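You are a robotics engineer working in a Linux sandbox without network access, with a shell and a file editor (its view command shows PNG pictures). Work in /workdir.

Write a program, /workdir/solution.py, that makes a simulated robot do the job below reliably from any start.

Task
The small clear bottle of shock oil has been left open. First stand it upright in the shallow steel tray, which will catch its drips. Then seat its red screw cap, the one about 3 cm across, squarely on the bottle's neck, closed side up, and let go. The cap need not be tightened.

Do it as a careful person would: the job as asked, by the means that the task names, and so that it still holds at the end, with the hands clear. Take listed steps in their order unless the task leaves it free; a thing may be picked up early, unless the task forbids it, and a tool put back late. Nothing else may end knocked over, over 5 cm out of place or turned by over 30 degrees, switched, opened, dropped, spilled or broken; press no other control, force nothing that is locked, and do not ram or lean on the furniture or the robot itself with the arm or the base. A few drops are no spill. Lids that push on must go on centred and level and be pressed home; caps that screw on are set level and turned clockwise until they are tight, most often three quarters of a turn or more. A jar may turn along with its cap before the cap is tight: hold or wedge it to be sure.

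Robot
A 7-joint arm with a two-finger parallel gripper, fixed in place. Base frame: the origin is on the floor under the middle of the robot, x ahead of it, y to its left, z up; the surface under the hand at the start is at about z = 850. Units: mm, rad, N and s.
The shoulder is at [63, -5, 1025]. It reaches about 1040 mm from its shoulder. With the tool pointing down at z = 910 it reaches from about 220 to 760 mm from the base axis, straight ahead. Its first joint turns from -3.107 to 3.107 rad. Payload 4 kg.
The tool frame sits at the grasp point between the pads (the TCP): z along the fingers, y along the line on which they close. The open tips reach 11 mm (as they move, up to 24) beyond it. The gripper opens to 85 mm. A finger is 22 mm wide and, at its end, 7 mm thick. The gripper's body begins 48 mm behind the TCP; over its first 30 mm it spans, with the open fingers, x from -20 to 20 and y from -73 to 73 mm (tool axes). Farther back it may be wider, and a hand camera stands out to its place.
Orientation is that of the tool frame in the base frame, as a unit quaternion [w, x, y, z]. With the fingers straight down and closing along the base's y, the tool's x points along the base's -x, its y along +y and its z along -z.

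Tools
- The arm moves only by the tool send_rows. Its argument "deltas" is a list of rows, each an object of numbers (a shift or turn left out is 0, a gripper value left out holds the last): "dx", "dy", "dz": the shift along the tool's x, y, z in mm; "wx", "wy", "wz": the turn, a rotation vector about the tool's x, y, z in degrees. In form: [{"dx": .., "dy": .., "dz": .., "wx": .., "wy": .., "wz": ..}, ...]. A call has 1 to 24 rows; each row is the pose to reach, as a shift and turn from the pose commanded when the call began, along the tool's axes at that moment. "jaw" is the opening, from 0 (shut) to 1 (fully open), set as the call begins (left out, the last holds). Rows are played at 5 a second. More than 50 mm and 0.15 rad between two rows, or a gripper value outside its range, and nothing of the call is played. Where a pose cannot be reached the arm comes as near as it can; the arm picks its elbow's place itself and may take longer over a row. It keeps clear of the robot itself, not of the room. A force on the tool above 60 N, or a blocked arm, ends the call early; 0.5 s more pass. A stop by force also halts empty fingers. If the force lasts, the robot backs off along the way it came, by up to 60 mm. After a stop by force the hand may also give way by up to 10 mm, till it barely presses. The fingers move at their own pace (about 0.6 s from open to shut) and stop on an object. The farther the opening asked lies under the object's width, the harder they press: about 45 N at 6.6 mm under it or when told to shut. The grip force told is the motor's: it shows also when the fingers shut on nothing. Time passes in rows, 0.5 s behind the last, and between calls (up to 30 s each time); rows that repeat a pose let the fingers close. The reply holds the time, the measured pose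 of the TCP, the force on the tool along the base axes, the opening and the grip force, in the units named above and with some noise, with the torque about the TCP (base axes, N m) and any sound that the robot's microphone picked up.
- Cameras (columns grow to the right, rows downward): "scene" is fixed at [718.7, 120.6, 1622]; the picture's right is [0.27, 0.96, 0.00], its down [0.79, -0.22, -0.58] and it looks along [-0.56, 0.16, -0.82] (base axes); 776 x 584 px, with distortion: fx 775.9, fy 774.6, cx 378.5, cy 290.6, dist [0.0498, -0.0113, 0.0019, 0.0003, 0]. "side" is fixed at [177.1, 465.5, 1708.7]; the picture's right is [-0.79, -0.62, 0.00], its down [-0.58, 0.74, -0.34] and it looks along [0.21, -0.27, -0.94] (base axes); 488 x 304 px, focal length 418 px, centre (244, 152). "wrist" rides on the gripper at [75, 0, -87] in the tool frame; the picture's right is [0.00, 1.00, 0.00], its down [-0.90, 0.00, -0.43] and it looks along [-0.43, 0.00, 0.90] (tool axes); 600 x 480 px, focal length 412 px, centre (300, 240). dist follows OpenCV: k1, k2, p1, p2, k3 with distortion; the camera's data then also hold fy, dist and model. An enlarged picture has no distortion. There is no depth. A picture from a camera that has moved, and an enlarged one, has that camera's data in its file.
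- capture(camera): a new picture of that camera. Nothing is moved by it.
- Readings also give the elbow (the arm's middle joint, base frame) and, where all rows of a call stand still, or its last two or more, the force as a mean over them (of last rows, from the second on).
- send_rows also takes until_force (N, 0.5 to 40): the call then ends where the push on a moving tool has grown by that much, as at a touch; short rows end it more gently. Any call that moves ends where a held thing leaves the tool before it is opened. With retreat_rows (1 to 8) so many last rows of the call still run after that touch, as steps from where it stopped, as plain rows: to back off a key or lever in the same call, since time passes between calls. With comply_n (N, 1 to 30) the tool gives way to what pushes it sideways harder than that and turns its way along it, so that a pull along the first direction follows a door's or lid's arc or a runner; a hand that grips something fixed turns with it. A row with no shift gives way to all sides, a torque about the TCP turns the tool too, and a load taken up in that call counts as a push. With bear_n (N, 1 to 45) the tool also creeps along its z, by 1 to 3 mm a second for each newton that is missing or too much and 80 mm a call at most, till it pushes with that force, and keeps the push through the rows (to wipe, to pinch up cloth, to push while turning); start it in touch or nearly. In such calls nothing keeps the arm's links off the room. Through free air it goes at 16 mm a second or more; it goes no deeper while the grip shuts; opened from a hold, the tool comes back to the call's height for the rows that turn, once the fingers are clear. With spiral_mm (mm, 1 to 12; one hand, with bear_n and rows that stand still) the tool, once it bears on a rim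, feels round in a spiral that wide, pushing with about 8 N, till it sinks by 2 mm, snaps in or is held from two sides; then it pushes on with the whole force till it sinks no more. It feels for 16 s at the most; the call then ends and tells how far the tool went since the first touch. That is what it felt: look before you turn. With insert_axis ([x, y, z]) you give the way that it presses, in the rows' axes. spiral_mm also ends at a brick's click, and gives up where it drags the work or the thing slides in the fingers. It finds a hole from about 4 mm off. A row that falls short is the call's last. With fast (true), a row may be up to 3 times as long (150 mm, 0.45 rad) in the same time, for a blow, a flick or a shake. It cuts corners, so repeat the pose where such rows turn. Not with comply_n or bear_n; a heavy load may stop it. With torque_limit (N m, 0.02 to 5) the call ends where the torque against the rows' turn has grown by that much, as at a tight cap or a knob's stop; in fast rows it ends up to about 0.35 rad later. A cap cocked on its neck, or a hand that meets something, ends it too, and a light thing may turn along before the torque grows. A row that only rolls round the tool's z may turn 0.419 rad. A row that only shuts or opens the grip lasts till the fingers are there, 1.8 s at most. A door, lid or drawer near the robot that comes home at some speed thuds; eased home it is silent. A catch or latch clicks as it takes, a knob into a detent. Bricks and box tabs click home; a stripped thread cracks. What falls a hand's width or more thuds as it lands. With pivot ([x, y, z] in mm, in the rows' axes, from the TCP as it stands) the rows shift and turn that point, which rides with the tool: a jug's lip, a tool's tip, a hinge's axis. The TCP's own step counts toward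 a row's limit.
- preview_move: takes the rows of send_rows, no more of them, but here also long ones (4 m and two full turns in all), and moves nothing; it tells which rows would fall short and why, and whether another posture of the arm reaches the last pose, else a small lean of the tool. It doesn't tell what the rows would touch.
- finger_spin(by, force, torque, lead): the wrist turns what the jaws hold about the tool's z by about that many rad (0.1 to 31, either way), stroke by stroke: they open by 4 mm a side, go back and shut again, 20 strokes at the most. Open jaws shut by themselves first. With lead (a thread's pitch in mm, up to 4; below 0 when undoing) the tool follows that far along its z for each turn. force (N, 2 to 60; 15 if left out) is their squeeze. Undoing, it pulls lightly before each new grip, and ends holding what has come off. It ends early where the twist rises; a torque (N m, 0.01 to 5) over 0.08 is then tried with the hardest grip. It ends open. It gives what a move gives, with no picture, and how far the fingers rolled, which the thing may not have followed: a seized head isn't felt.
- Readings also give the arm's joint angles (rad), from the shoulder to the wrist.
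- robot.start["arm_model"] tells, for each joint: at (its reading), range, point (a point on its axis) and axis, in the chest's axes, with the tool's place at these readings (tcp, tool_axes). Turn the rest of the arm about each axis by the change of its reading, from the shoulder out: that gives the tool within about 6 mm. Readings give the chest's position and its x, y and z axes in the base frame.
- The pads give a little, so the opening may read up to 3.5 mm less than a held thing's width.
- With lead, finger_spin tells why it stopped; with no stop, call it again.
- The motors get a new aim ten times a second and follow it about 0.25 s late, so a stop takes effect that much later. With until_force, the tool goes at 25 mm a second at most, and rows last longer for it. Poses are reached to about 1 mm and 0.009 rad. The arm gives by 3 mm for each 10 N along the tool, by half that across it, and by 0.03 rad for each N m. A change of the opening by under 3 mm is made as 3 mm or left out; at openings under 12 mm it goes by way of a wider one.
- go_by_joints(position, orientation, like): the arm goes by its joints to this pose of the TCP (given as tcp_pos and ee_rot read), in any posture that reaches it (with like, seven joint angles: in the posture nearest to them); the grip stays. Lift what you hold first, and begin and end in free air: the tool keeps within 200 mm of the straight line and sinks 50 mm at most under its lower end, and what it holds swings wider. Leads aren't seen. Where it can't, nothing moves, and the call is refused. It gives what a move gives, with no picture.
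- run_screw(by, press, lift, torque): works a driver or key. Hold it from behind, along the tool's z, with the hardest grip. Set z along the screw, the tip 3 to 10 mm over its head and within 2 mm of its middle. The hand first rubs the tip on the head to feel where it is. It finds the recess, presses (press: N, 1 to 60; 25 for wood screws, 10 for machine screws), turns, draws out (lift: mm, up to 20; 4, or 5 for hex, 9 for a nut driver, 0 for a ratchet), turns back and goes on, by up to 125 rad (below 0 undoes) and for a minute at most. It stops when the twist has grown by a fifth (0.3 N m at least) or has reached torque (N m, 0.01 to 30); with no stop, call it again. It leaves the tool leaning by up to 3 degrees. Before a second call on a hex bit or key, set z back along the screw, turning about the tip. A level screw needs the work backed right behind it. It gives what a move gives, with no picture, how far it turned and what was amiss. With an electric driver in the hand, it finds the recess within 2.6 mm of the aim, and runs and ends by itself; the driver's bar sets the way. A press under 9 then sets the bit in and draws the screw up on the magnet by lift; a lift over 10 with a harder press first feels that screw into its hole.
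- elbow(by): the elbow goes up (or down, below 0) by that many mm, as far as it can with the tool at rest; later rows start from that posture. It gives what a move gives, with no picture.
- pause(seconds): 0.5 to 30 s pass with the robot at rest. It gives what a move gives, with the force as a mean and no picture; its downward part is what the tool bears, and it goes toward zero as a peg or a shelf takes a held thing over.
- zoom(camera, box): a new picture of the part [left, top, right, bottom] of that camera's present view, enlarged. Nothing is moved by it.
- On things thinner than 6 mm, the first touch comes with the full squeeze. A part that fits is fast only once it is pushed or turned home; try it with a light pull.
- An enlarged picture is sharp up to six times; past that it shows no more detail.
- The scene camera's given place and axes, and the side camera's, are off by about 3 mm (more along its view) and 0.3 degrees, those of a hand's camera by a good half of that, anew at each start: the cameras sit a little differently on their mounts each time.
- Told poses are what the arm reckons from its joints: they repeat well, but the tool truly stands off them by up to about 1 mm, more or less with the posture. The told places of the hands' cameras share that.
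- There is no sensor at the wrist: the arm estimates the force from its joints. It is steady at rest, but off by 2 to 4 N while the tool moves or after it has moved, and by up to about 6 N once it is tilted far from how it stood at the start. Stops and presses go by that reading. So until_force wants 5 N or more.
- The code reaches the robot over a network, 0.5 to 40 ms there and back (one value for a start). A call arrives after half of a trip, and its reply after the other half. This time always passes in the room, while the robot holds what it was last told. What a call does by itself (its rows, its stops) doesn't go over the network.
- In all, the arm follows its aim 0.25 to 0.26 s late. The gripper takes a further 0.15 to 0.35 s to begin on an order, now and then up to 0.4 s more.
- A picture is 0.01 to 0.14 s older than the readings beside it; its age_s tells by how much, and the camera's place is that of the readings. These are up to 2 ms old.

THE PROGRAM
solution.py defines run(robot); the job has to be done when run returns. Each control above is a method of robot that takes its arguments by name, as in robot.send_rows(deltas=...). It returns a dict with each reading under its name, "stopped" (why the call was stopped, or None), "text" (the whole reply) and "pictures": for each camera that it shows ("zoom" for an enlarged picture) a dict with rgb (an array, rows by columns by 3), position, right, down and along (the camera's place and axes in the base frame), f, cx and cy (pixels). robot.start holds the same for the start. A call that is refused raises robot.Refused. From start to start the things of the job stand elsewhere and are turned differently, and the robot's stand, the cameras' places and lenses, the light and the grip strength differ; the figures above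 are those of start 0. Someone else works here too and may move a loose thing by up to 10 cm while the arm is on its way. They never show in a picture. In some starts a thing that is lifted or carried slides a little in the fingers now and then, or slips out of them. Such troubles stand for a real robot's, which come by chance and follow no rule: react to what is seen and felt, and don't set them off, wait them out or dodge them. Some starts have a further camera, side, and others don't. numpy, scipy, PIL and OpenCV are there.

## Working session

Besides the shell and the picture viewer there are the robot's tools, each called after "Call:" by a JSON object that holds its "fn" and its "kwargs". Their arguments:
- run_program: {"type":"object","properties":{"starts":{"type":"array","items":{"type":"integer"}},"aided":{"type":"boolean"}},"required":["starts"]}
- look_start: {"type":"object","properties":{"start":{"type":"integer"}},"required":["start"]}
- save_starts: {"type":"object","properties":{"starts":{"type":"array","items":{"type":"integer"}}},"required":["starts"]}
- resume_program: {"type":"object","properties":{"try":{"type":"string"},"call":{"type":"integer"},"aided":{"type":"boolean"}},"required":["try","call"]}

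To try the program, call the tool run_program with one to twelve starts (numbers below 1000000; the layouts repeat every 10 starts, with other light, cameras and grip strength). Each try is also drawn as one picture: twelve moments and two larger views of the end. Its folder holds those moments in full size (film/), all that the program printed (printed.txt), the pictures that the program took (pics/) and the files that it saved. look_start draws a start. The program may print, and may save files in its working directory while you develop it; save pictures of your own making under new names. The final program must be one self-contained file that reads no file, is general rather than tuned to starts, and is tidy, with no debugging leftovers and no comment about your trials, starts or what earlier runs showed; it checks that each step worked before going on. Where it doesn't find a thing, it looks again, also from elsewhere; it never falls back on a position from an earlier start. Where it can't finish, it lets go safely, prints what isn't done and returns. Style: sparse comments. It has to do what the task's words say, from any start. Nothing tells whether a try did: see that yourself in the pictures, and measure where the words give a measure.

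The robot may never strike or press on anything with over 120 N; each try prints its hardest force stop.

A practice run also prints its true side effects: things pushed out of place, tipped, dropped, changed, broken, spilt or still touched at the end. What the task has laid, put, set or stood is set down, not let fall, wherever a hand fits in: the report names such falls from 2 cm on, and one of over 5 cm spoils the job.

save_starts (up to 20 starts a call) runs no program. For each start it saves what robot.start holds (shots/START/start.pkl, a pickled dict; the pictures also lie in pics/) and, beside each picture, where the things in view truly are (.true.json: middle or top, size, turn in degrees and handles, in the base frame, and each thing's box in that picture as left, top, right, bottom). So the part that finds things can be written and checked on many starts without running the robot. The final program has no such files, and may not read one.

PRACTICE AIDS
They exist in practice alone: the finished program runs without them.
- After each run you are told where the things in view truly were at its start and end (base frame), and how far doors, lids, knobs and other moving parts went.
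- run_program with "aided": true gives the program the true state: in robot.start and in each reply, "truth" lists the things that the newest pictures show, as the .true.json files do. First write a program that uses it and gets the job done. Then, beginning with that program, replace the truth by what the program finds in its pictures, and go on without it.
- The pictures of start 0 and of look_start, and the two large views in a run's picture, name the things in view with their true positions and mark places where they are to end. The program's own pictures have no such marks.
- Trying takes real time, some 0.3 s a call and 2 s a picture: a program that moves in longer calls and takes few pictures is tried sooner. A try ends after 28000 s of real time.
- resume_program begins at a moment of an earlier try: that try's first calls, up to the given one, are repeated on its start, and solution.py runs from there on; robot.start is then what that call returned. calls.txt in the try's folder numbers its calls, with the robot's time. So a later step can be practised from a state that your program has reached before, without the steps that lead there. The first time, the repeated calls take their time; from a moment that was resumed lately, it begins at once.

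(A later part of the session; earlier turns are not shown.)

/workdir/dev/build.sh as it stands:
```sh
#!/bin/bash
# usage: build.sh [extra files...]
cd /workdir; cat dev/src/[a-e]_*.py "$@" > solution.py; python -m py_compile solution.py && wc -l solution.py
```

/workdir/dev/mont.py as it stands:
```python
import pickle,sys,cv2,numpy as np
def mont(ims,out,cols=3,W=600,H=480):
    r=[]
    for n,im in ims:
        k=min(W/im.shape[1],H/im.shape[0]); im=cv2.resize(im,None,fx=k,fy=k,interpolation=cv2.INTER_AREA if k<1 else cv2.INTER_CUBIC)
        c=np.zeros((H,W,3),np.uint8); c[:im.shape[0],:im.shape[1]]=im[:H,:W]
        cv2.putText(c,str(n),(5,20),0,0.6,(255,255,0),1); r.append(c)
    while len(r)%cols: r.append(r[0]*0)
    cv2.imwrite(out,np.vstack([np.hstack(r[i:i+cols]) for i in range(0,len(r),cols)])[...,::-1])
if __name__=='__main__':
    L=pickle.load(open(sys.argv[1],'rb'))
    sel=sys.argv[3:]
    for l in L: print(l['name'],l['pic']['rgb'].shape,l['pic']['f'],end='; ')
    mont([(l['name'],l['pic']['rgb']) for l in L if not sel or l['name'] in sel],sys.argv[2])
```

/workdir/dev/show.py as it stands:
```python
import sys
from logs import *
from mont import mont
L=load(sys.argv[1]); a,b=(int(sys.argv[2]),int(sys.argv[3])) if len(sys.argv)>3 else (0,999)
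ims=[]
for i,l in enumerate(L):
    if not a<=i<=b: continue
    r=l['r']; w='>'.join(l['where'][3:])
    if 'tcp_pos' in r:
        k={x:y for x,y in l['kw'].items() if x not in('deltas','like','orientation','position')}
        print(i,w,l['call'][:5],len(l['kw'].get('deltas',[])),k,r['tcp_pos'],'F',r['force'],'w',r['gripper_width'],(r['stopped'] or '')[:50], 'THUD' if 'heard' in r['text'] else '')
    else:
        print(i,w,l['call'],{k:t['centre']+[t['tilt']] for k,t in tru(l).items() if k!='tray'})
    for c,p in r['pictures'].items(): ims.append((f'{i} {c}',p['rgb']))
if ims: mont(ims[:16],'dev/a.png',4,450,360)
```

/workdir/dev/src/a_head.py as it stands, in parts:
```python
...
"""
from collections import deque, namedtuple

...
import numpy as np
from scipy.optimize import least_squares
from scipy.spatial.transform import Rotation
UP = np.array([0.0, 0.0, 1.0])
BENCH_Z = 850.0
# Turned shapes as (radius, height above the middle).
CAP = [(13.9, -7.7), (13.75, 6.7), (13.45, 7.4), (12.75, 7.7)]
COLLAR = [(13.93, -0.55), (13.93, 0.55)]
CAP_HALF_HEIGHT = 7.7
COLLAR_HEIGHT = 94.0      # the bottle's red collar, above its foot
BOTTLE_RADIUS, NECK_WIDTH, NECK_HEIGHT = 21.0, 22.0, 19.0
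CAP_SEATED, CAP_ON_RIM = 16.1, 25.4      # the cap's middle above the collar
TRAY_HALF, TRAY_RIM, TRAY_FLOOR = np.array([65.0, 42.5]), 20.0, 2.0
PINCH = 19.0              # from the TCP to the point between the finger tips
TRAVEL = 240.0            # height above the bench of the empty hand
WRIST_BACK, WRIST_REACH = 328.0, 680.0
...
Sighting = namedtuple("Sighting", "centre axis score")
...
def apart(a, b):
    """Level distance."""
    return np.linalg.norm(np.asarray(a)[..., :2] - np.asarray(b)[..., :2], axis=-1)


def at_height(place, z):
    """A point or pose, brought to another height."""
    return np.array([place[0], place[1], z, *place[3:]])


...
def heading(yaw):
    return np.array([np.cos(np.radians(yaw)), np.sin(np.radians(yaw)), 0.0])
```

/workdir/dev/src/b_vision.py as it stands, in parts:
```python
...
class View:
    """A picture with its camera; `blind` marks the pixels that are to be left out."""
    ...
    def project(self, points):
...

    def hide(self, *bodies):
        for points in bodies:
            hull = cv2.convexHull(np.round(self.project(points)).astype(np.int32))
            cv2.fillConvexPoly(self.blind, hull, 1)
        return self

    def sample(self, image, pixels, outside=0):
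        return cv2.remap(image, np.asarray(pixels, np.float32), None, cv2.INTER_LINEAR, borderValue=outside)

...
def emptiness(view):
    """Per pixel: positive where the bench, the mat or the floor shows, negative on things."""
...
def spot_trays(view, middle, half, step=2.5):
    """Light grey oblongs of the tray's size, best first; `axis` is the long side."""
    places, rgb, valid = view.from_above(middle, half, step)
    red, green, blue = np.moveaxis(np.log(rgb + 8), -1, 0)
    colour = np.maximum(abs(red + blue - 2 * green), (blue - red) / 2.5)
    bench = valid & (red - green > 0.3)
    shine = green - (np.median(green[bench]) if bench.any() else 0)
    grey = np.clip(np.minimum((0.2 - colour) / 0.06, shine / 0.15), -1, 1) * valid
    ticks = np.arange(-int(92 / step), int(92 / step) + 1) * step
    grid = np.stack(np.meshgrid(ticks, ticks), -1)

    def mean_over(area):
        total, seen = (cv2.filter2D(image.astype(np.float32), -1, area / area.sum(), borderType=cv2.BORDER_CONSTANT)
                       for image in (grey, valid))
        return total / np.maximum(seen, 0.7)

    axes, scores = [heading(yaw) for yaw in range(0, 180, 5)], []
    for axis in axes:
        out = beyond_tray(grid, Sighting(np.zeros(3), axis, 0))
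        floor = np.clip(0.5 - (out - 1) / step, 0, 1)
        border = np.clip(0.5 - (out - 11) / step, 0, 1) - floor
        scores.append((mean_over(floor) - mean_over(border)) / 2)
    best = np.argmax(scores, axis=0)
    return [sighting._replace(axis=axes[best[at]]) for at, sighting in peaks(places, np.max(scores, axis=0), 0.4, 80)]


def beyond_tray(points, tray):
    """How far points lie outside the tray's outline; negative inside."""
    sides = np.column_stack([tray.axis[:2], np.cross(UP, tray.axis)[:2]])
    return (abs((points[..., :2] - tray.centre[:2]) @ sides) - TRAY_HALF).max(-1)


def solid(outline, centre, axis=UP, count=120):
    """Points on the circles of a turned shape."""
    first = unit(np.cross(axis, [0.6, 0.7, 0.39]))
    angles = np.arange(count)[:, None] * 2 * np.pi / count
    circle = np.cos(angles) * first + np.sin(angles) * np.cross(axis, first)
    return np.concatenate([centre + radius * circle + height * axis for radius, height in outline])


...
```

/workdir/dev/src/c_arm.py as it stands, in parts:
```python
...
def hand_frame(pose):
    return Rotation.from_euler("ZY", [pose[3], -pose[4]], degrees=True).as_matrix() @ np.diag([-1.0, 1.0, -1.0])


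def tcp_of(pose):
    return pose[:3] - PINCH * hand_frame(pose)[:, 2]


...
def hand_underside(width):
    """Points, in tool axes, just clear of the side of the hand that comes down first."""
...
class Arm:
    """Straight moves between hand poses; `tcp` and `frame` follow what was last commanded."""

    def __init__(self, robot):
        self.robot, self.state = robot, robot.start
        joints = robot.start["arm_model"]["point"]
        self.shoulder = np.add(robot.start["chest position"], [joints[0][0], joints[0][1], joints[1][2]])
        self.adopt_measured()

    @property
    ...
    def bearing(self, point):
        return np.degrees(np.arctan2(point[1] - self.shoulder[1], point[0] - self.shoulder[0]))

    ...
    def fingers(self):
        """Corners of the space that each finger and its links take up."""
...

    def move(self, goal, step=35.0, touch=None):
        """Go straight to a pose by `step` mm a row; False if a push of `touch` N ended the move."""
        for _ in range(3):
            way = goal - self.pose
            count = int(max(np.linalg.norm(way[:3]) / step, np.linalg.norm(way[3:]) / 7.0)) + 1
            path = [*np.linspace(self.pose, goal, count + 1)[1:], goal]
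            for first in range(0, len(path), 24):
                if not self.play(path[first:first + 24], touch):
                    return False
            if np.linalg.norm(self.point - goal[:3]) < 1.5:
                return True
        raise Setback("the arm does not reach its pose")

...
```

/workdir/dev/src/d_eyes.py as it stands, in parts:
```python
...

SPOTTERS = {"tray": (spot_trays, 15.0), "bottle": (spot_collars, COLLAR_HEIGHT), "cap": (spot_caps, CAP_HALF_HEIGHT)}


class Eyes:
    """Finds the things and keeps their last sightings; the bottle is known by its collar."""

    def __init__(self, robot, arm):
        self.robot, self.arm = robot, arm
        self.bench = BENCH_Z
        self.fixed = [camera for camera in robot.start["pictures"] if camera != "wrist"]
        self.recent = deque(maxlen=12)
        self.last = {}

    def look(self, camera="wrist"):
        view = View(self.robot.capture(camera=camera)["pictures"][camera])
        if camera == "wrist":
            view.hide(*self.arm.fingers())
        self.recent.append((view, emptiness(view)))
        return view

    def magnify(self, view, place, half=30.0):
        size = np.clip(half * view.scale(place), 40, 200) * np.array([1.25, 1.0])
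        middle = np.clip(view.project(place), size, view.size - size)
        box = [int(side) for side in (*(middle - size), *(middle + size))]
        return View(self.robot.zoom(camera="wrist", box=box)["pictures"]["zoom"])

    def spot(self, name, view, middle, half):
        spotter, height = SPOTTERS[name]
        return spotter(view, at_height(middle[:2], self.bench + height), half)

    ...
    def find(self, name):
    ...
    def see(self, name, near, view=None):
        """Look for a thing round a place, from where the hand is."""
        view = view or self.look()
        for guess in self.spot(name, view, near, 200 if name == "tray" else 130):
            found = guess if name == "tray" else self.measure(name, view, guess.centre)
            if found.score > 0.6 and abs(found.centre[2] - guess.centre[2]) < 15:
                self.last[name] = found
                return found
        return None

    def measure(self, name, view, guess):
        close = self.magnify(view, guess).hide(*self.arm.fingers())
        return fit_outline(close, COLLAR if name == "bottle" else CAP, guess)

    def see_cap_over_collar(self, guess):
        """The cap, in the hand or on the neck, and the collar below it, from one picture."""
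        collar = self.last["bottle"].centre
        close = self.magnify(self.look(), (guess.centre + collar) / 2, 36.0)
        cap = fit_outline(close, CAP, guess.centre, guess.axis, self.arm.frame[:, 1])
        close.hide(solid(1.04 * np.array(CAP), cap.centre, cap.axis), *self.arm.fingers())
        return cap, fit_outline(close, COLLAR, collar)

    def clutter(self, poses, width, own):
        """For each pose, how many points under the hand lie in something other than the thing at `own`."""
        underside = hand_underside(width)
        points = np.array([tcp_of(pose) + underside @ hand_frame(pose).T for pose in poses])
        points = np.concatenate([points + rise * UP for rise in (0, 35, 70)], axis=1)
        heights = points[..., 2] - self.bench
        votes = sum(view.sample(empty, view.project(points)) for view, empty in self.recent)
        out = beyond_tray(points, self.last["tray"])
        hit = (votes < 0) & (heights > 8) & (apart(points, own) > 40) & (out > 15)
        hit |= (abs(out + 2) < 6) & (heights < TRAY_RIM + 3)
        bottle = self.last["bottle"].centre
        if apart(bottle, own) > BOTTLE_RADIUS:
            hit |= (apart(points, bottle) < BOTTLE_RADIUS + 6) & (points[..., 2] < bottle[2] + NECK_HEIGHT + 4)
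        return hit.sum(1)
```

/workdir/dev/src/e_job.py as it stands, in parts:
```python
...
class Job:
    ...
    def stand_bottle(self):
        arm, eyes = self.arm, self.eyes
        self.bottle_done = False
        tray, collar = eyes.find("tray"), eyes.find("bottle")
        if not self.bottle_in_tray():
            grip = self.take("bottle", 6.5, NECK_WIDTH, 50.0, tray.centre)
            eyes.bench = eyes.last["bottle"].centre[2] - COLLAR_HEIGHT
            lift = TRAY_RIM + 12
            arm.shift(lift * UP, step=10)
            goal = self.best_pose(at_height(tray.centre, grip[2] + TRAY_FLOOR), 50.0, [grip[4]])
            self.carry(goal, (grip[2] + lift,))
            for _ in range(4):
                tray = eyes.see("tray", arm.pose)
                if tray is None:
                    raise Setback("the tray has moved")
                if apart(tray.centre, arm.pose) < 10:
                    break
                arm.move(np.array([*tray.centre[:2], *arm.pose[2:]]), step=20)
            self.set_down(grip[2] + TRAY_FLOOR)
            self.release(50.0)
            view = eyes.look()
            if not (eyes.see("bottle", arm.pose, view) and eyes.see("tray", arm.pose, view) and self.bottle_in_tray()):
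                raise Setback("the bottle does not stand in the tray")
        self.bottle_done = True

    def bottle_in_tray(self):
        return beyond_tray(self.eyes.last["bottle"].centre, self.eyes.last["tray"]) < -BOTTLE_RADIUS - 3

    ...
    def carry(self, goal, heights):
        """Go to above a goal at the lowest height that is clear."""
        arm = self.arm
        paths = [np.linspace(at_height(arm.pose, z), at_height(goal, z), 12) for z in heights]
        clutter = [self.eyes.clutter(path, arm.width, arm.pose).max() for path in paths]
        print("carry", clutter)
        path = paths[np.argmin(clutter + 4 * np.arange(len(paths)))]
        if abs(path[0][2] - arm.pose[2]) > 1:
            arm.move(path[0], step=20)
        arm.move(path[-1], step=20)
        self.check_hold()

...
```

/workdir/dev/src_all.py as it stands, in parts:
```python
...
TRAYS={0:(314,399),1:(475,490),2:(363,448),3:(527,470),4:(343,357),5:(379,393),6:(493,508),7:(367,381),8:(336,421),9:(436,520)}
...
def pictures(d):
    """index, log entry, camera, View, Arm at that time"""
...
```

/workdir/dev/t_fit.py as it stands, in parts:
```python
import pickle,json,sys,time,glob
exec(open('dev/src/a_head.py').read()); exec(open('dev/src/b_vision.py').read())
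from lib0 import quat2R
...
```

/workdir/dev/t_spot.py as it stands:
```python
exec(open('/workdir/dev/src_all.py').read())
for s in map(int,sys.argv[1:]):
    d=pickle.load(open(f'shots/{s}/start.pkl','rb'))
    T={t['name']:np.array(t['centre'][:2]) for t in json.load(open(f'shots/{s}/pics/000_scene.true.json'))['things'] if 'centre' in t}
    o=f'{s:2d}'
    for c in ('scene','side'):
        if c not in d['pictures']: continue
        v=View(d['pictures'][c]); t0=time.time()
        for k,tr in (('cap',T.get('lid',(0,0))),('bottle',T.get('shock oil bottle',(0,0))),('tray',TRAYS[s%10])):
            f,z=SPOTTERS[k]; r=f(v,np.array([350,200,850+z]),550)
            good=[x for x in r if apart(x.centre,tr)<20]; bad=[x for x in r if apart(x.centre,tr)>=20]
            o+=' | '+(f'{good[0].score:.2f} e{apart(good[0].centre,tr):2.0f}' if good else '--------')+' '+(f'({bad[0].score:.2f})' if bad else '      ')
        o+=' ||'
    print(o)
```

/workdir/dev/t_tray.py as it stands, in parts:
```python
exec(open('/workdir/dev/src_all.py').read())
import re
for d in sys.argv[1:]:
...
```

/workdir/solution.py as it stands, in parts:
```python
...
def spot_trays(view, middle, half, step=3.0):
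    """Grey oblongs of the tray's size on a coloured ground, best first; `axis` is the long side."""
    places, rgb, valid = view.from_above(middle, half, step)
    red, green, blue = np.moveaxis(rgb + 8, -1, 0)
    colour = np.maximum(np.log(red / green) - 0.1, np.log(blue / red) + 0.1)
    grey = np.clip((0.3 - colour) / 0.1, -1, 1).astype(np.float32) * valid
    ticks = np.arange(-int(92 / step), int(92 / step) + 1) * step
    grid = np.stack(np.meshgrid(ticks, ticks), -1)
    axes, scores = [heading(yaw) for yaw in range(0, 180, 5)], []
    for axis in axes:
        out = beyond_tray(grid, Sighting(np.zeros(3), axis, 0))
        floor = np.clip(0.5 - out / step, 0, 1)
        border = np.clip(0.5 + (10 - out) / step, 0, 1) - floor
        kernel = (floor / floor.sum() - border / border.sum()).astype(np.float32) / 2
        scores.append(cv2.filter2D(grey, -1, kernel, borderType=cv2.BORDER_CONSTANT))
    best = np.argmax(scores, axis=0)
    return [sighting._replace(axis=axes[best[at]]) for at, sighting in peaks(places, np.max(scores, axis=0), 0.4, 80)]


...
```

```bash
cd /workdir; python - <<'E'
s=open('dev/src/b_vision.py').read()
s=s.replace('''    bench = valid & (red - green > 0.3)
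    shine = green - (np.median(green[bench]) if bench.any() else 0)
    grey = np.clip(np.minimum((0.2 - colour) / 0.06, shine / 0.15), -1, 1) * valid
''','''    grey = np.clip((0.2 - colour) / 0.06, -1, 1) * valid
''').replace("Light grey oblongs of the tray's size","Grey oblongs of the tray's size on a coloured ground")
s=s.replace('''    ticks = np.arange(-int(92 / step), int(92 / step) + 1) * step
''','''    ticks = np.arange(-int(105 / step), int(105 / step) + 1) * step
''')
s=s.replace('''    axes, scores = [heading(yaw) for yaw in range(0, 180, 5)], []
    for axis in axes:
        out = beyond_tray(grid, Sighting(np.zeros(3), axis, 0))
        floor = np.clip(0.5 - (out - 1) / step, 0, 1)
        border = np.clip(0.5 - (out - 11) / step, 0, 1) - floor
        scores.append((mean_over(floor) - mean_over(border)) / 2)
''','''    # The outer wall that faces the camera may look grey or mirror the bench, so it counts for neither.
    wall = (view.origin - middle) * TRAY_RIM / (view.origin - middle)[2]
    axes, scores = [heading(yaw) for yaw in range(0, 180, 5)], []
    for axis in axes:
        rim, foot = (beyond_tray(grid, Sighting(centre, axis, 0)) for centre in (0 * wall, wall))
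        inside = np.clip(0.5 - rim / step, 0, 1) * np.where(rim > -10, 1.0, 0.3)
        border = np.clip(0.5 + (5 - abs(np.minimum(rim, foot) - 6)) / step, 0, 1)
        scores.append((mean_over(inside) - mean_over(border)) / 2)
''')
open('dev/src/b_vision.py','w').write(s)
s=open('dev/src/d_eyes.py').read()
s=s.replace('(spot_trays, 15.0)','(spot_trays, TRAY_RIM)')
open('dev/src/d_eyes.py','w').write(s)
E
sed -i 's/865/870/g' dev/t_tray.py; python dev/t_tray.py runs/009_* runs/010_* runs/011_*; python dev/t_spot.py $(seq 10 19) | cut -c1-3,40-60,98-
```

```text
  1 |scene 0.88 e 0(0.53) |side 0.95 e 2(0.52) |surve 0.97 e 2(0.42) |tray 0.98 e 2       |bot_o 0.97 e 4       |bot_p 0.97 e 2       0.4
  2 |scene 0.96 e 4(0.51) |side 0.93 e 4(0.50) |surve 0.97 e 2(0.54) |tray 0.98 e 2(0.48) |bot_o 0.97 e 2       |bot_p 0.97 e 2       0.3
  3 |scene 0.97 e 5(0.60) |side 0.94 e 0(0.53) |surve 0.95 e 0       |tray 0.93 e 0       |bot_o 0.97 e 0       |bot_p 0.97 e 0       0.3
  6 |scene 0.91 e 9(0.54) |side 0.94 e 3(0.65) |surve 0.94 e 0(0.41) |tray 0.93 e 0(0.44) |bot_o 0.96 e 0(0.42) |bot_p 0.96 e 0(0.44) 0.3
 10 |scene 0.95 e 4(0.59) |side 0.96 e 2(0.75) |surve 0.96 e 0(0.56) |tray 0.97 e 4(0.53) |bot_o 0.96 e 4       |bot_p 0.96 e 4       0.3
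 11 |scene 0.82 e 7(0.52) |side 0.90 e 5(0.48) |surve 0.95 e 2(0.41) |tray 0.97 e 0       |bot_o 0.96 e 0       |bot_p 0.96 e 0       0.3
 12 |scene 0.93 e 6(0.55) |side 0.94 e 3(0.53) |surve 0.97 e 0(0.57) |tray 0.98 e 0(0.48) |bot_o 0.96 e 0       |bot_p 0.96 e 0       0.3
 13 |scene 0.96 e 5(0.68) |side 0.97 e 2(0.52) |surve 0.93 e 4       |tray 0.89 e 8       |bot_o 0.97 e 5       |bot_p 0.95 e 5       0.3
  2 |scene 0.96 e 4(0.51) |side 0.93 e 4(0.50) |surve 0.97 e 2(0.54) |tray 0.98 e 2(0.48) |bot_o 0.97 e 2       |bot_p 0.97 e 2       0.3
  4 |scene 0.82 e 5(0.75) |side 0.90 e 5(0.50) |surve 0.96 e 4(0.49) |tray 0.98 e 4(0.58) |bot_o 0.96 e 4       |bot_p 0.96 e 4       0.3
  5 |scene 0.98 e 2(0.59) |side 0.94 e 2(0.73) |surve 0.97 e 5(0.50) |tray 0.97 e 5(0.57) |bot_o 0.96 e 6       |bot_p 0.95 e 6       0.3
  7 |scene 0.88 e12(0.43) |side 0.94 e 5(0.61) |surve 0.97 e 4(0.50) |tray 0.98 e 4(0.54) |bot_o 0.96 e 4       |bot_p 0.96 e 4       0.3
  8 |scene 0.92 e 4(0.51) |side 0.96 e 1(0.80) |surve 0.97 e 0(0.49) |tray 0.97 e 0(0.45) |bot_o 0.93 e 0       |bot_p 0.94 e 0       0.3
  9 |scene 0.95 e 1(0.58) |side 0.95 e 3(0.60) |surve 0.96 e 4(0.41) |tray 0.97 e 2(0.45) |bot_o 0.96 e 2       |bot_p 0.96 e 2       0.3
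 20 |scene 0.94 e 7(0.60) |side 0.95 e 2(0.49) |wrist 0.93 e 2       |wrist 0.75 e 5(0.56) 0.4
 21 |scene 0.94 e 5(0.61) |side 0.94 e 5(0.53) |wrist 0.96 e 2(0.55) |wrist --------       0.3
10 | 0.94 e 4 (0.58) ||  0.96 e 2 (0.74) ||
11 | 0.82 e 9 (0.54) ||  0.90 e 5 (0.49) ||
12 | 0.93 e 6 (0.55) ||  0.94 e 3 (0.52) ||
13 | 0.96 e 5 (0.53) ||  0.97 e 2 (0.51) ||
14 | 0.95 e 4        ||  0.50 e 5 (0.58) ||
15 | 0.96 e 3 (0.68) ||  0.94 e 1 (0.45) ||
16 | 0.94 e 8 (0.69) ||  0.93 e 2 (0.48) ||
17 | 0.96 e 1 (0.56) ||  0.95 e 5        ||
18 | 0.95 e 4 (0.43) ||  0.92 e 2 (0.51) ||
19 | 0.95 e 1 (0.53) ||  0.94 e 3 (0.64) ||
```

```bash
cd /workdir; python dev/show.py runs/011_start20 37 254 | grep -A4 -B4 "left the" | cut -c1-170 | sed 's/stand_bottle>//; s/move>play//' | head -60; python dev/show.py runs/011_start20 37 254 | grep "see>look" | cut -c1-100 | awk '{print $1,$5,$6,$7,$8}' | uniq -f1
```

```text
75 take> send_ 2 {} [458.0, 386.2, 1005.9] F [0.1, 1.2, 1.2] w 49.9  
76 take> send_ 9 {'until_force': 8.0} [458.0, 386.1, 965.5] F [1.9, -0.1, -0.4] w 49.9  
77 take>jaw send_ 2 {'jaw': 0.21411764705882352} [458.0, 386.3, 968.4] F [0.8, 0.1, 3.1] w 22.6  
78 shift> send_ 5 {} [458.5, 385.9, 997.8] F [0.7, -1.1, -3.7] w 21.4  
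79 carry> send_ 19 {} [413.5, 391.4, 998.2] F [2.2, -0.2, -0.4] w 18.3 stopped in row 6: the held thing left the tool; th 
80 carry>>settle pause 0 {'seconds': 0.5} [413.5, 391.3, 998.1] F [2.1, -0.6, -0.7] w 18.3  
81 let_go>release>jaw send_ 2 {'jaw': 0.5882352941176471} [413.5, 391.3, 998.1] F [2.1, -0.4, -0.7] w 50.3  
82 let_go>release>shift> send_ 6 {} [413.3, 391.4, 1040.5] F [1.4, 0.6, -1.2] w 50.3  
83 let_go> send_ 3 {} [413.2, 391.5, 1105.4] F [0.7, -0.5, -2.1] w 50.3  
--
149 take>see>measure>magnify zoom {'bot': [439.0, 390.0, 906.0, 0], 'cap': [441.0, 158.0, 858.0, 0]}
150 take> send_ 2 {} [435.2, 386.3, 1003.8] F [0.0, 1.9, -0.7] w 50.3  
151 take> send_ 8 {'until_force': 8.0} [435.6, 386.6, 968.3] F [1.3, 2.2, 0.6] w 50.3  
152 take>jaw send_ 2 {'jaw': 0.21411764705882352} [435.0, 386.7, 970.5] F [0.6, 3.2, 3.1] w 21.8  
153 shift> send_ 5 {} [435.3, 385.2, 1001.2] F [2.5, 1.9, -2.1] w 17.9 stopped in row 5: the held thing left the tool; th 
154 shift>>settle pause 0 {'seconds': 0.5} [435.3, 385.2, 1001.3] F [2.6, 2.1, -2.0] w 17.9  
155 let_go>release>jaw send_ 2 {'jaw': 0.5882352941176471} [435.3, 385.2, 1001.3] F [2.5, 2.0, -2.0] w 49.9  
156 let_go>release>shift> send_ 6 {} [435.0, 385.5, 1043.2] F [0.1, 2.1, -1.9] w 49.9  
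157 let_go> send_ 3 {} [434.9, 385.3, 1105.1] F [1.1, 1.9, -2.0] w 49.9  
--
225 take>see>measure>magnify zoom {'bot': [441.0, 389.0, 906.0, 0], 'cap': [441.0, 158.0, 858.0, 0]}
226 take> send_ 2 {} [437.0, 385.8, 1003.8] F [1.6, 1.5, -0.1] w 49.9  
227 take> send_ 9 {'until_force': 8.0} [437.1, 385.1, 968.3] F [2.3, 1.0, -0.6] w 49.9  
228 take>jaw send_ 2 {'jaw': 0.21411764705882352} [436.5, 385.3, 970.5] F [2.6, 1.2, 1.7] w 21.4  
229 shift> send_ 5 {} [437.0, 385.2, 1001.5] F [0.6, 0.8, -1.9] w 17.9 stopped in row 5: the held thing left the tool; th 
230 shift>>settle pause 0 {'seconds': 0.5} [437.0, 385.3, 1001.5] F [0.5, 0.8, -2.0] w 17.9  
231 let_go>release>jaw send_ 2 {'jaw': 0.5882352941176471} [437.0, 385.3, 1001.5] F [0.6, 0.8, -2.1] w 49.9  
232 let_go>release>shift> send_ 6 {} [436.9, 385.3, 1043.9] F [1.0, 1.8, -2.3] w 49.9  
233 let_go> send_ 3 {} [436.9, 385.1, 1104.8] F [1.1, 1.5, -0.5] w 49.9  
--
245 take>see>measure>magnify zoom {'bot': [443.0, 393.0, 906.0, 0], 'cap': [441.0, 158.0, 858.0, 0]}
246 take> send_ 2 {} [439.6, 389.2, 1003.7] F [1.9, 2.3, -1.0] w 49.9  
247 take> send_ 8 {'until_force': 8.0} [439.7, 389.0, 968.9] F [1.6, 2.3, 1.2] w 49.9  
248 take>jaw send_ 2 {'jaw': 0.21411764705882352} [439.5, 389.3, 970.7] F [0.6, 1.7, 3.3] w 21.8  
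249 shift> send_ 5 {} [439.8, 388.5, 1001.7] F [1.7, 1.9, -1.6] w 17.9 stopped in row 5: the held thing left the tool; th 
250 shift>>settle pause 0 {'seconds': 0.5} [439.8, 388.5, 1001.7] F [1.6, 1.9, -1.7] w 17.9  
251 let_go>release>jaw send_ 2 {'jaw': 0.5882352941176471} [439.8, 388.5, 1001.7] F [1.7, 1.9, -1.6] w 49.9  
252 let_go>release>shift> send_ 6 {} [439.5, 388.3, 1043.7] F [1.4, 2.0, -0.3] w 49.9  
253 let_go> send_ 3 {} [439.7, 387.9, 1104.8] F [-1.3, -0.6, -1.8] w 49.9  
38 [456.0, 389.0, 906.0, 0],
53 [316.0, 403.0, 934.0, 0],
65 [458.0, 389.0, 906.0, 0],
86 [436.0, 392.0, 906.0, 0],
102 [315.0, 404.0, 936.0, 0],
113 [437.0, 391.0, 906.0, 0],
128 [317.0, 403.0, 937.0, 1],
139 [439.0, 390.0, 906.0, 0],
160 [439.0, 391.0, 906.0, 0],
176 [315.0, 404.0, 937.0, 2],
187 [440.0, 390.0, 906.0, 0],
203 [317.0, 404.0, 936.0, 1],
215 [441.0, 389.0, 906.0, 0],
236 [443.0, 393.0, 906.0, 0],
```

```bash
cd /workdir; cat > dev/t_x.py <<'E'
exec(open('/workdir/dev/src_all.py').read())
P=[(i,c,v) for i,l,c,v in pictures('runs/011_start20') if c!='zoom' and 0<i<25]
pose=np.array([316,398,949,27.,10]); under=hand_underside(50)
pts=(tcp_of(pose)+under@hand_frame(pose).T)[None]; pts=np.concatenate([pts+r*UP for r in(0,35,70)],1)
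E=[emptiness(v) for i,c,v in P]
V=np.array([v.sample(e,v.project(pts))[0] for (i,c,v),e in zip(P,E)]); hit=V.sum(0)<0
print(pts[0][hit],V[:,hit].T)
ims=[]
for (i,c,v),e in zip(P,E):
    im=v.rgb.astype(np.uint8).copy(); im[e<0]=im[e<0]//2+np.array([0,90,0],np.uint8)
    for p,h in zip(v.project(pts)[0],hit): cv2.circle(im,tuple(int(x) for x in p),3 if h else 1,(255,255,0) if h else (0,0,255),-1)
    ims.append((f'{i} {c}',im))
mont(ims,'dev/a.png',4,450,340)
E
python dev/t_x.py | head -50
```

```text
[[  321.14   362.46   945.44]
 [  271.72   364.21  1035.8 ]
 [  276.26   355.3   1035.8 ]
 [  252.89   377.07  1033.87]
 [  248.35   385.98  1033.87]
 [  277.53   357.45  1038.21]
 [  281.76   349.13  1038.21]
 [  254.64   377.21  1036.19]
 [  250.4    385.52  1036.19]
 [  300.3    356.33  1074.66]
 [  304.84   347.42  1074.66]
 [  290.55   351.36  1072.73]
 [  295.09   342.45  1072.73]
 [  291.94   354.32  1075.22]
 [  281.76   349.13  1073.21]
 [  313.02   346.46  1080.41]
 [  318.07   336.53  1080.41]
 [  299.18   351.91  1078.67]
 [  309.3    332.06  1078.67]
 [  310.05   361.3   1111.59]
 [  319.13   343.48  1111.59]
 [  304.84   347.42  1109.66]
 [  309.38   338.51  1109.66]
 [  295.09   342.45  1107.73]
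 [  299.63   333.54  1107.73]
 [  285.34   337.48  1105.8 ]
 [  289.88   328.57  1105.8 ]
 [  267.85   395.91  1107.73]
 [  258.77   413.73  1107.73]
 [  258.1    390.94  1105.8 ]
 [  249.02   408.76  1105.8 ]
 [  243.81   394.89  1103.87]
 [  239.27   403.8   1103.87]
 [  293.65   376.14  1112.23]
 [  297.88   367.82  1112.23]
 [  260.58   390.71  1108.21]] [[-1.    1.   -1.   -1.    1.    0.    0.  ]
 [-1.   -1.   -1.   -1.   -0.19  0.    0.  ]
 [-1.   -1.   -1.   -1.    0.25  0.    0.  ]
 [-1.   -0.42 -1.   -1.    1.    0.    0.  ]
 [-1.   -1.   -1.   -1.   -1.    0.    0.  ]
 [-1.   -1.    0.45 -1.   -1.    0.    0.  ]
 [-1.   -1.   -1.   -1.   -1.    0.    0.  ]
 [-1.   -1.   -1.   -1.    1.    0.    0.  ]
 [-1.   -1.   -1.   -1.   -1.    0.    0.  ]
 [-1.   -1.   -1.   -1.   -1.    0.    0.  ]
 [-1.   -1.   -1.   -1.   -1.    0.    0.  ]
 [-1.   -1.   -0.4  -1.   -1.    0.    0.  ]
 [-1.   -1.   -0.56 -1.   -1.    0.    0.  ]
 [-1.   -1.    1.   -1.   -1.    0.    0.  ]
 [-1.   -1.   -1.   -1.   -1.    0.    0.  ]
```

View /workdir/dev/a.png

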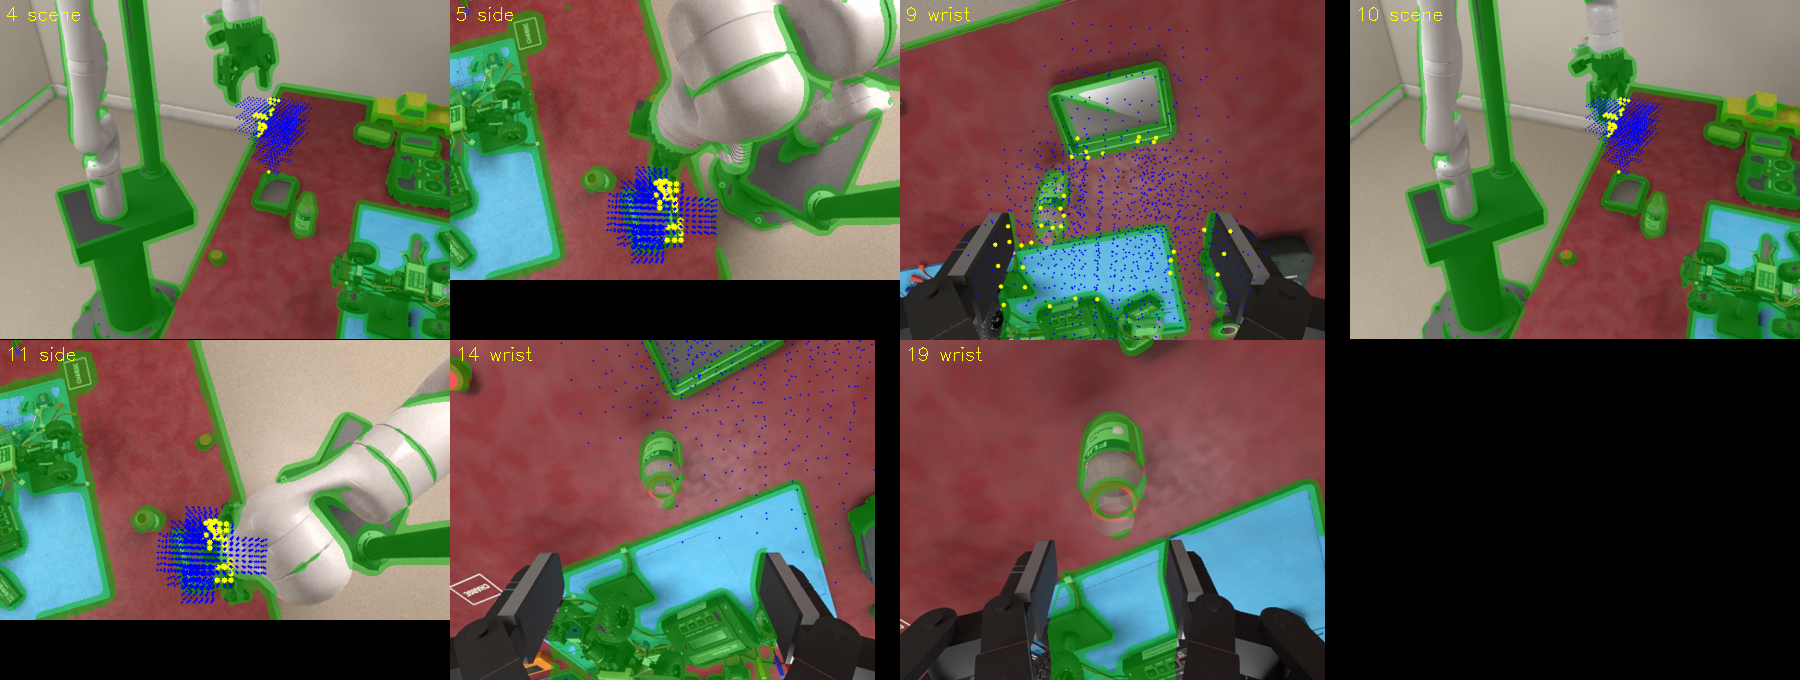

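```bash
cd /workdir; python - <<'E'
s=open('dev/src/d_eyes.py').read()
a=s.index('    def clutter')
s=s[:a]+'''    def clutter(self, poses, width, own):
        """For each pose, how many points under the hand lie in something other than the thing at `own`."""
        tray, bottle = self.last["tray"], self.last["bottle"].centre
        ground = self.space.cells[:, :, 0]
        tops = self.space.tops((beyond_tray(ground, tray) < 15) | (apart(ground, bottle) < 40) | (apart(ground, own) < 30))
        underside = hand_underside(width)
        points = np.array([tcp_of(pose) + underside @ hand_frame(pose).T for pose in poses])
        heights = points[..., 2] - self.bench
        hit = np.maximum(heights, 0) < tops[self.space.columns(points)]
        hit |= (abs(beyond_tray(points, tray) + 2) < 6) & (heights < TRAY_RIM + 3)
        if apart(bottle, own) > BOTTLE_RADIUS:
            hit |= (apart(points, bottle) < BOTTLE_RADIUS + 6) & (points[..., 2] < bottle[2] + NECK_HEIGHT + 4)
        return hit.sum(1)


'''
s=s.replace('''class Eyes:''','''class Space:
    """The space above the bench in cells; those that no picture shows to be empty may be filled."""

    def __init__(self, middle, cell=10.0):
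        ticks = np.arange(-900, 901, cell)
        self.cell, self.levels = cell, np.arange(cell, 200, cell)
        self.cells = np.stack(np.meshgrid(ticks, ticks, self.levels, indexing="ij"), -1) + middle
        self.votes = np.zeros(self.cells.shape[:3])

    def add(self, view):
        pixels = view.project(self.cells).reshape(len(self.cells), -1, 2)
        self.votes += view.sample(emptiness(view), pixels).reshape(self.votes.shape)

    def tops(self, left_out):
        """For each column, the height of what stands on the bench."""
        bodies, _ = ndimage.label((self.votes < -1.5) & ~left_out[..., None])
        standing = np.isin(bodies, bodies[..., 0]) & (bodies > 0)
        return (standing * self.levels).max(-1)

    def columns(self, points):
        index = np.round((points[..., :2] - self.cells[0, 0, 0, :2]) / self.cell).astype(int)
        return tuple(np.moveaxis(np.clip(index, 0, len(self.cells) - 1), -1, 0))


class Eyes:''')
s=s.replace("        self.recent = deque(maxlen=12)\n","        self.space = Space(at_height(arm.shoulder, BENCH_Z))\n")
s=s.replace("        self.recent.append((view, emptiness(view)))\n","        self.space.add(view)\n")
open('dev/src/d_eyes.py','w').write(s)
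s=open('dev/src/a_head.py').read()
s=s.replace("from collections import deque, namedtuple","from collections import namedtuple").replace("from scipy.optimize","from scipy import ndimage\nfrom scipy.optimize")
open('dev/src/a_head.py','w').write(s)
E
cat > dev/t_x.py <<'E'
exec(open('/workdir/dev/src_all.py').read())
import re
ims=[]
for d in ('runs/011_start20','runs/009_start1','runs/009_start3','runs/010_start5','runs/010_start9','runs/009_start6','runs/010_start7','runs/010_start12'):
    s=int(re.search(r'start(\d+)',d).group(1)); S=Space(np.array([60,0,850.])); T={}
    for i,l,c,v in pictures(d):
        if c!='zoom' and i<14: t0=time.time(); S.add(v); T.update(v.T); dt=time.time()-t0
    g=S.cells[:,:,0]; tray=Sighting(np.array([*TRAYS[s%10],870]),heading(-45),1)
    t0=time.time(); tops=S.tops((beyond_tray(g,tray)<15)|(apart(g,T['bot'])<40)|(apart(g,T['cap'])<30)); print(dt,time.time()-t0)
    im=cv2.applyColorMap((tops*1.3).astype(np.uint8),cv2.COLORMAP_JET)[...,::-1].copy()
    im[abs(beyond_tray(g,tray))<5]=255; im[apart(g,T['bot'])<21]=200; im[apart(g,T['cap'])<14]=(255,0,255)
    ims.append((d[-7:],cv2.resize(im[80:,70:170][::-1,::-1],None,fx=4,fy=4,interpolation=0)))
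mont(ims,'dev/a.png',4,404,404)
E
python dev/t_x.py
```

```text
0.027585268020629883 0.012532234191894531
0.030833959579467773 0.013616323471069336
0.030150175094604492 0.01214742660522461
0.02998971939086914 0.01242971420288086
0.030864477157592773 0.012942790985107422
0.02997589111328125 0.012412548065185547
0.030762434005737305 0.011418819427490234
0.03080582618713379 0.012607574462890625
```

View /workdir/dev/a.png

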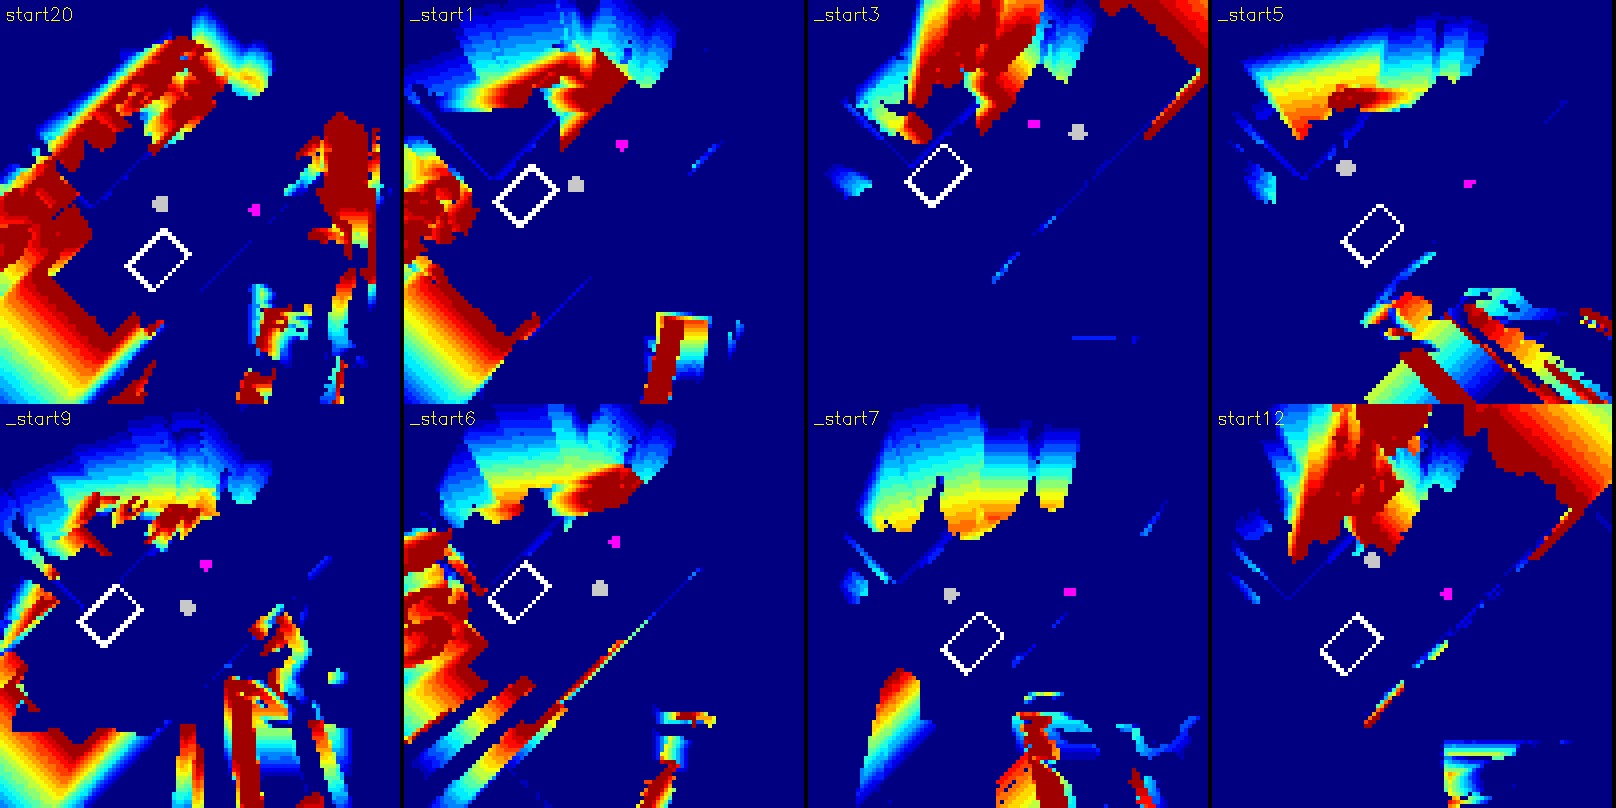

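```bash
cd /workdir; python - <<'E'
import re
def sub(f,a,b,n=1):
    s=open(f).read(); assert a in s,(f,a); open(f,'w').write(s.replace(a,b) if n==0 else s.replace(a,b,n))
H='dev/src/a_head.py'; C='dev/src/c_arm.py'; D='dev/src/d_eyes.py'; J='dev/src/e_job.py'
sub(H,'CAP = [(13.9, -7.7), (13.75, 6.7), (13.45, 7.4), (12.75, 7.7)]','CAP = [(14.05, -7.8), (13.92, 6.8), (13.6, 7.5), (12.9, 7.8)]')
sub(H,'CAP_HALF_HEIGHT = 7.7\nCOLLAR_HEIGHT = 94.0 ','BOTTLE = [(23.0, -97.0), (23.0, -18.0), (15.0, 0.0), (12.0, 17.0)]\nCAP_HALF_HEIGHT = 7.8\nCOLLAR_HEIGHT = 96.5 ')
sub(H,'21.0, 22.0, 19.0','21.0, 22.0, 16.5')
sub(H,'16.1, 25.4','14.8, 24.2')
sub(C,'''            way = goal - self.pose
            count = int(max(np.linalg.norm(way[:3]) / step, np.linalg.norm(way[3:]) / 7.0)) + 1
            path = [*np.linspace(self.pose, goal, count + 1)[1:], goal]
''','''            path = [*self.path(self.pose, goal, step), goal]
''')
sub(C,'''    def move(self, goal, step=35.0, touch=None):
        """Go straight to a pose by''','''    def path(self, start, goal, step):
        """Poses from one to another, swinging round the base."""
        ends = np.array([[apart(p, self.shoulder), self.bearing(p), *p[2:]] for p in (start, goal)])
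        out, swing, rise, *turn = ends[1] - ends[0]
        length = np.linalg.norm([out, np.radians(swing) * ends[:, 0].max(), rise])
        count = int(max(length / step, np.linalg.norm(turn) / 6.0)) + 1
        return [np.array([*(self.shoulder + radius * heading(bearing))[:2], *rest])
                for radius, bearing, *rest in np.linspace(*ends, count + 1)[1:]]

    def move(self, goal, step=35.0, touch=None):
        """Go to a pose by''')
sub(C,'"""Straight moves between','"""Moves between')
sub(J,'''[np.linspace(at_height(arm.pose, z), at_height(goal, z), 12) for z in heights]''','''[arm.path(at_height(arm.pose, z), at_height(goal, z), 15) for z in heights]''')
sub(J,'''        path = paths[np.argmin(clutter + 4 * np.arange(len(paths)))]
        if abs(path[0][2] - arm.pose[2]) > 1:
            arm.move(path[0], step=20)
        arm.move(path[-1], step=20)
''','''        z = heights[np.argmin(clutter + 4 * np.arange(len(paths)))]
        if abs(z - arm.pose[2]) > 2:
            arm.move(at_height(arm.pose, z), step=20)
        arm.move(at_height(goal, z), step=20)
''')
sub(J,'''            eyes.bench = eyes.last["bottle"].centre[2] - COLLAR_HEIGHT
''','')
sub(J,'''            for _ in range(4):
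                tray = eyes.see("tray", arm.pose)
''','''            for _ in range(4):
                eyes.last["bottle"] = Sighting(arm.point - 6.5 * UP, UP, 0.0)
                tray = eyes.see("tray", arm.pose)
''')
sub(D,'''        self.last = {}
''','''        self.last = {}
        self.camera_error = None
''')
sub(D,'''        view = View(self.robot.capture(camera=camera)["pictures"][camera])
        if camera == "wrist":
            view.hide(*self.arm.fingers())
''','''        view = View(self.robot.capture(camera=camera)["pictures"][camera])
        if camera == "wrist":
            view.back_off(self.camera_error).hide(*self.arm.fingers())
''')
sub(D,'''["pictures"]["zoom"])''','''["pictures"]["zoom"]).back_off(self.camera_error)''')
sub(D,'self.camera_error = None','self.camera_error = 0.0')
sub('dev/src/b_vision.py','''    def hide(self''','''    def back_off(self, distance):
        self.origin = self.origin - distance * self.axes[2]
        return self

    def hide(self''')
sub(D,'''        view = view or self.look()
        for guess in self.spot(name, view, near, 200 if name == "tray" else 130):
            found = guess if name == "tray" else self.measure(name, view, guess.centre)
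            if found.score > 0.6 and abs''','''        view = view or self.look()
        if name == "tray" and "bottle" in self.last:
            view.hide(solid(BOTTLE, self.last["bottle"].centre))
        for guess in self.spot(name, view, near, 200 if name == "tray" else 130):
            found = guess if name == "tray" else self.measure(name, view, guess.centre)
            print("see", name, np.round(found.centre, 1), round(found.score, 2))
            if found.score > 0.7 and abs''')
sub(D,'''    def see_cap_over_collar''','''    def level_by_collar(self):
        """Split the collar's unexpected height between the camera's mount and the bench."""
        collar = self.last["bottle"]
        error = collar.centre[2] - COLLAR_HEIGHT - self.bench
        mount = np.clip(error, -7, 7)
        along = self.arm.frame @ CAMERA_AXIS
        self.camera_error += mount / along[2]
        self.bench += error - mount
        self.last["bottle"] = collar._replace(centre=collar.centre - along * mount / along[2])

    def see_cap_over_collar''')
sub(H,'TRAVEL = ','CAMERA_AXIS = np.array([-0.43, 0.0, 0.9])\nTRAVEL = ')
sub(J,'''        if not self.bottle_in_tray():
            grip''','''        if not self.bottle_in_tray():
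            if not eyes.camera_error:
                eyes.level_by_collar()
            grip''')
sub(J,'tray, collar = eyes.find("tray"), eyes.find("bottle")','tray = eyes.find("tray")\n        eyes.find("bottle")')
sub(J,'print("carry", clutter)','print("carry", *clutter)')
E
dev/build.sh dev/logger.py
```

```text
817 solution.py
```

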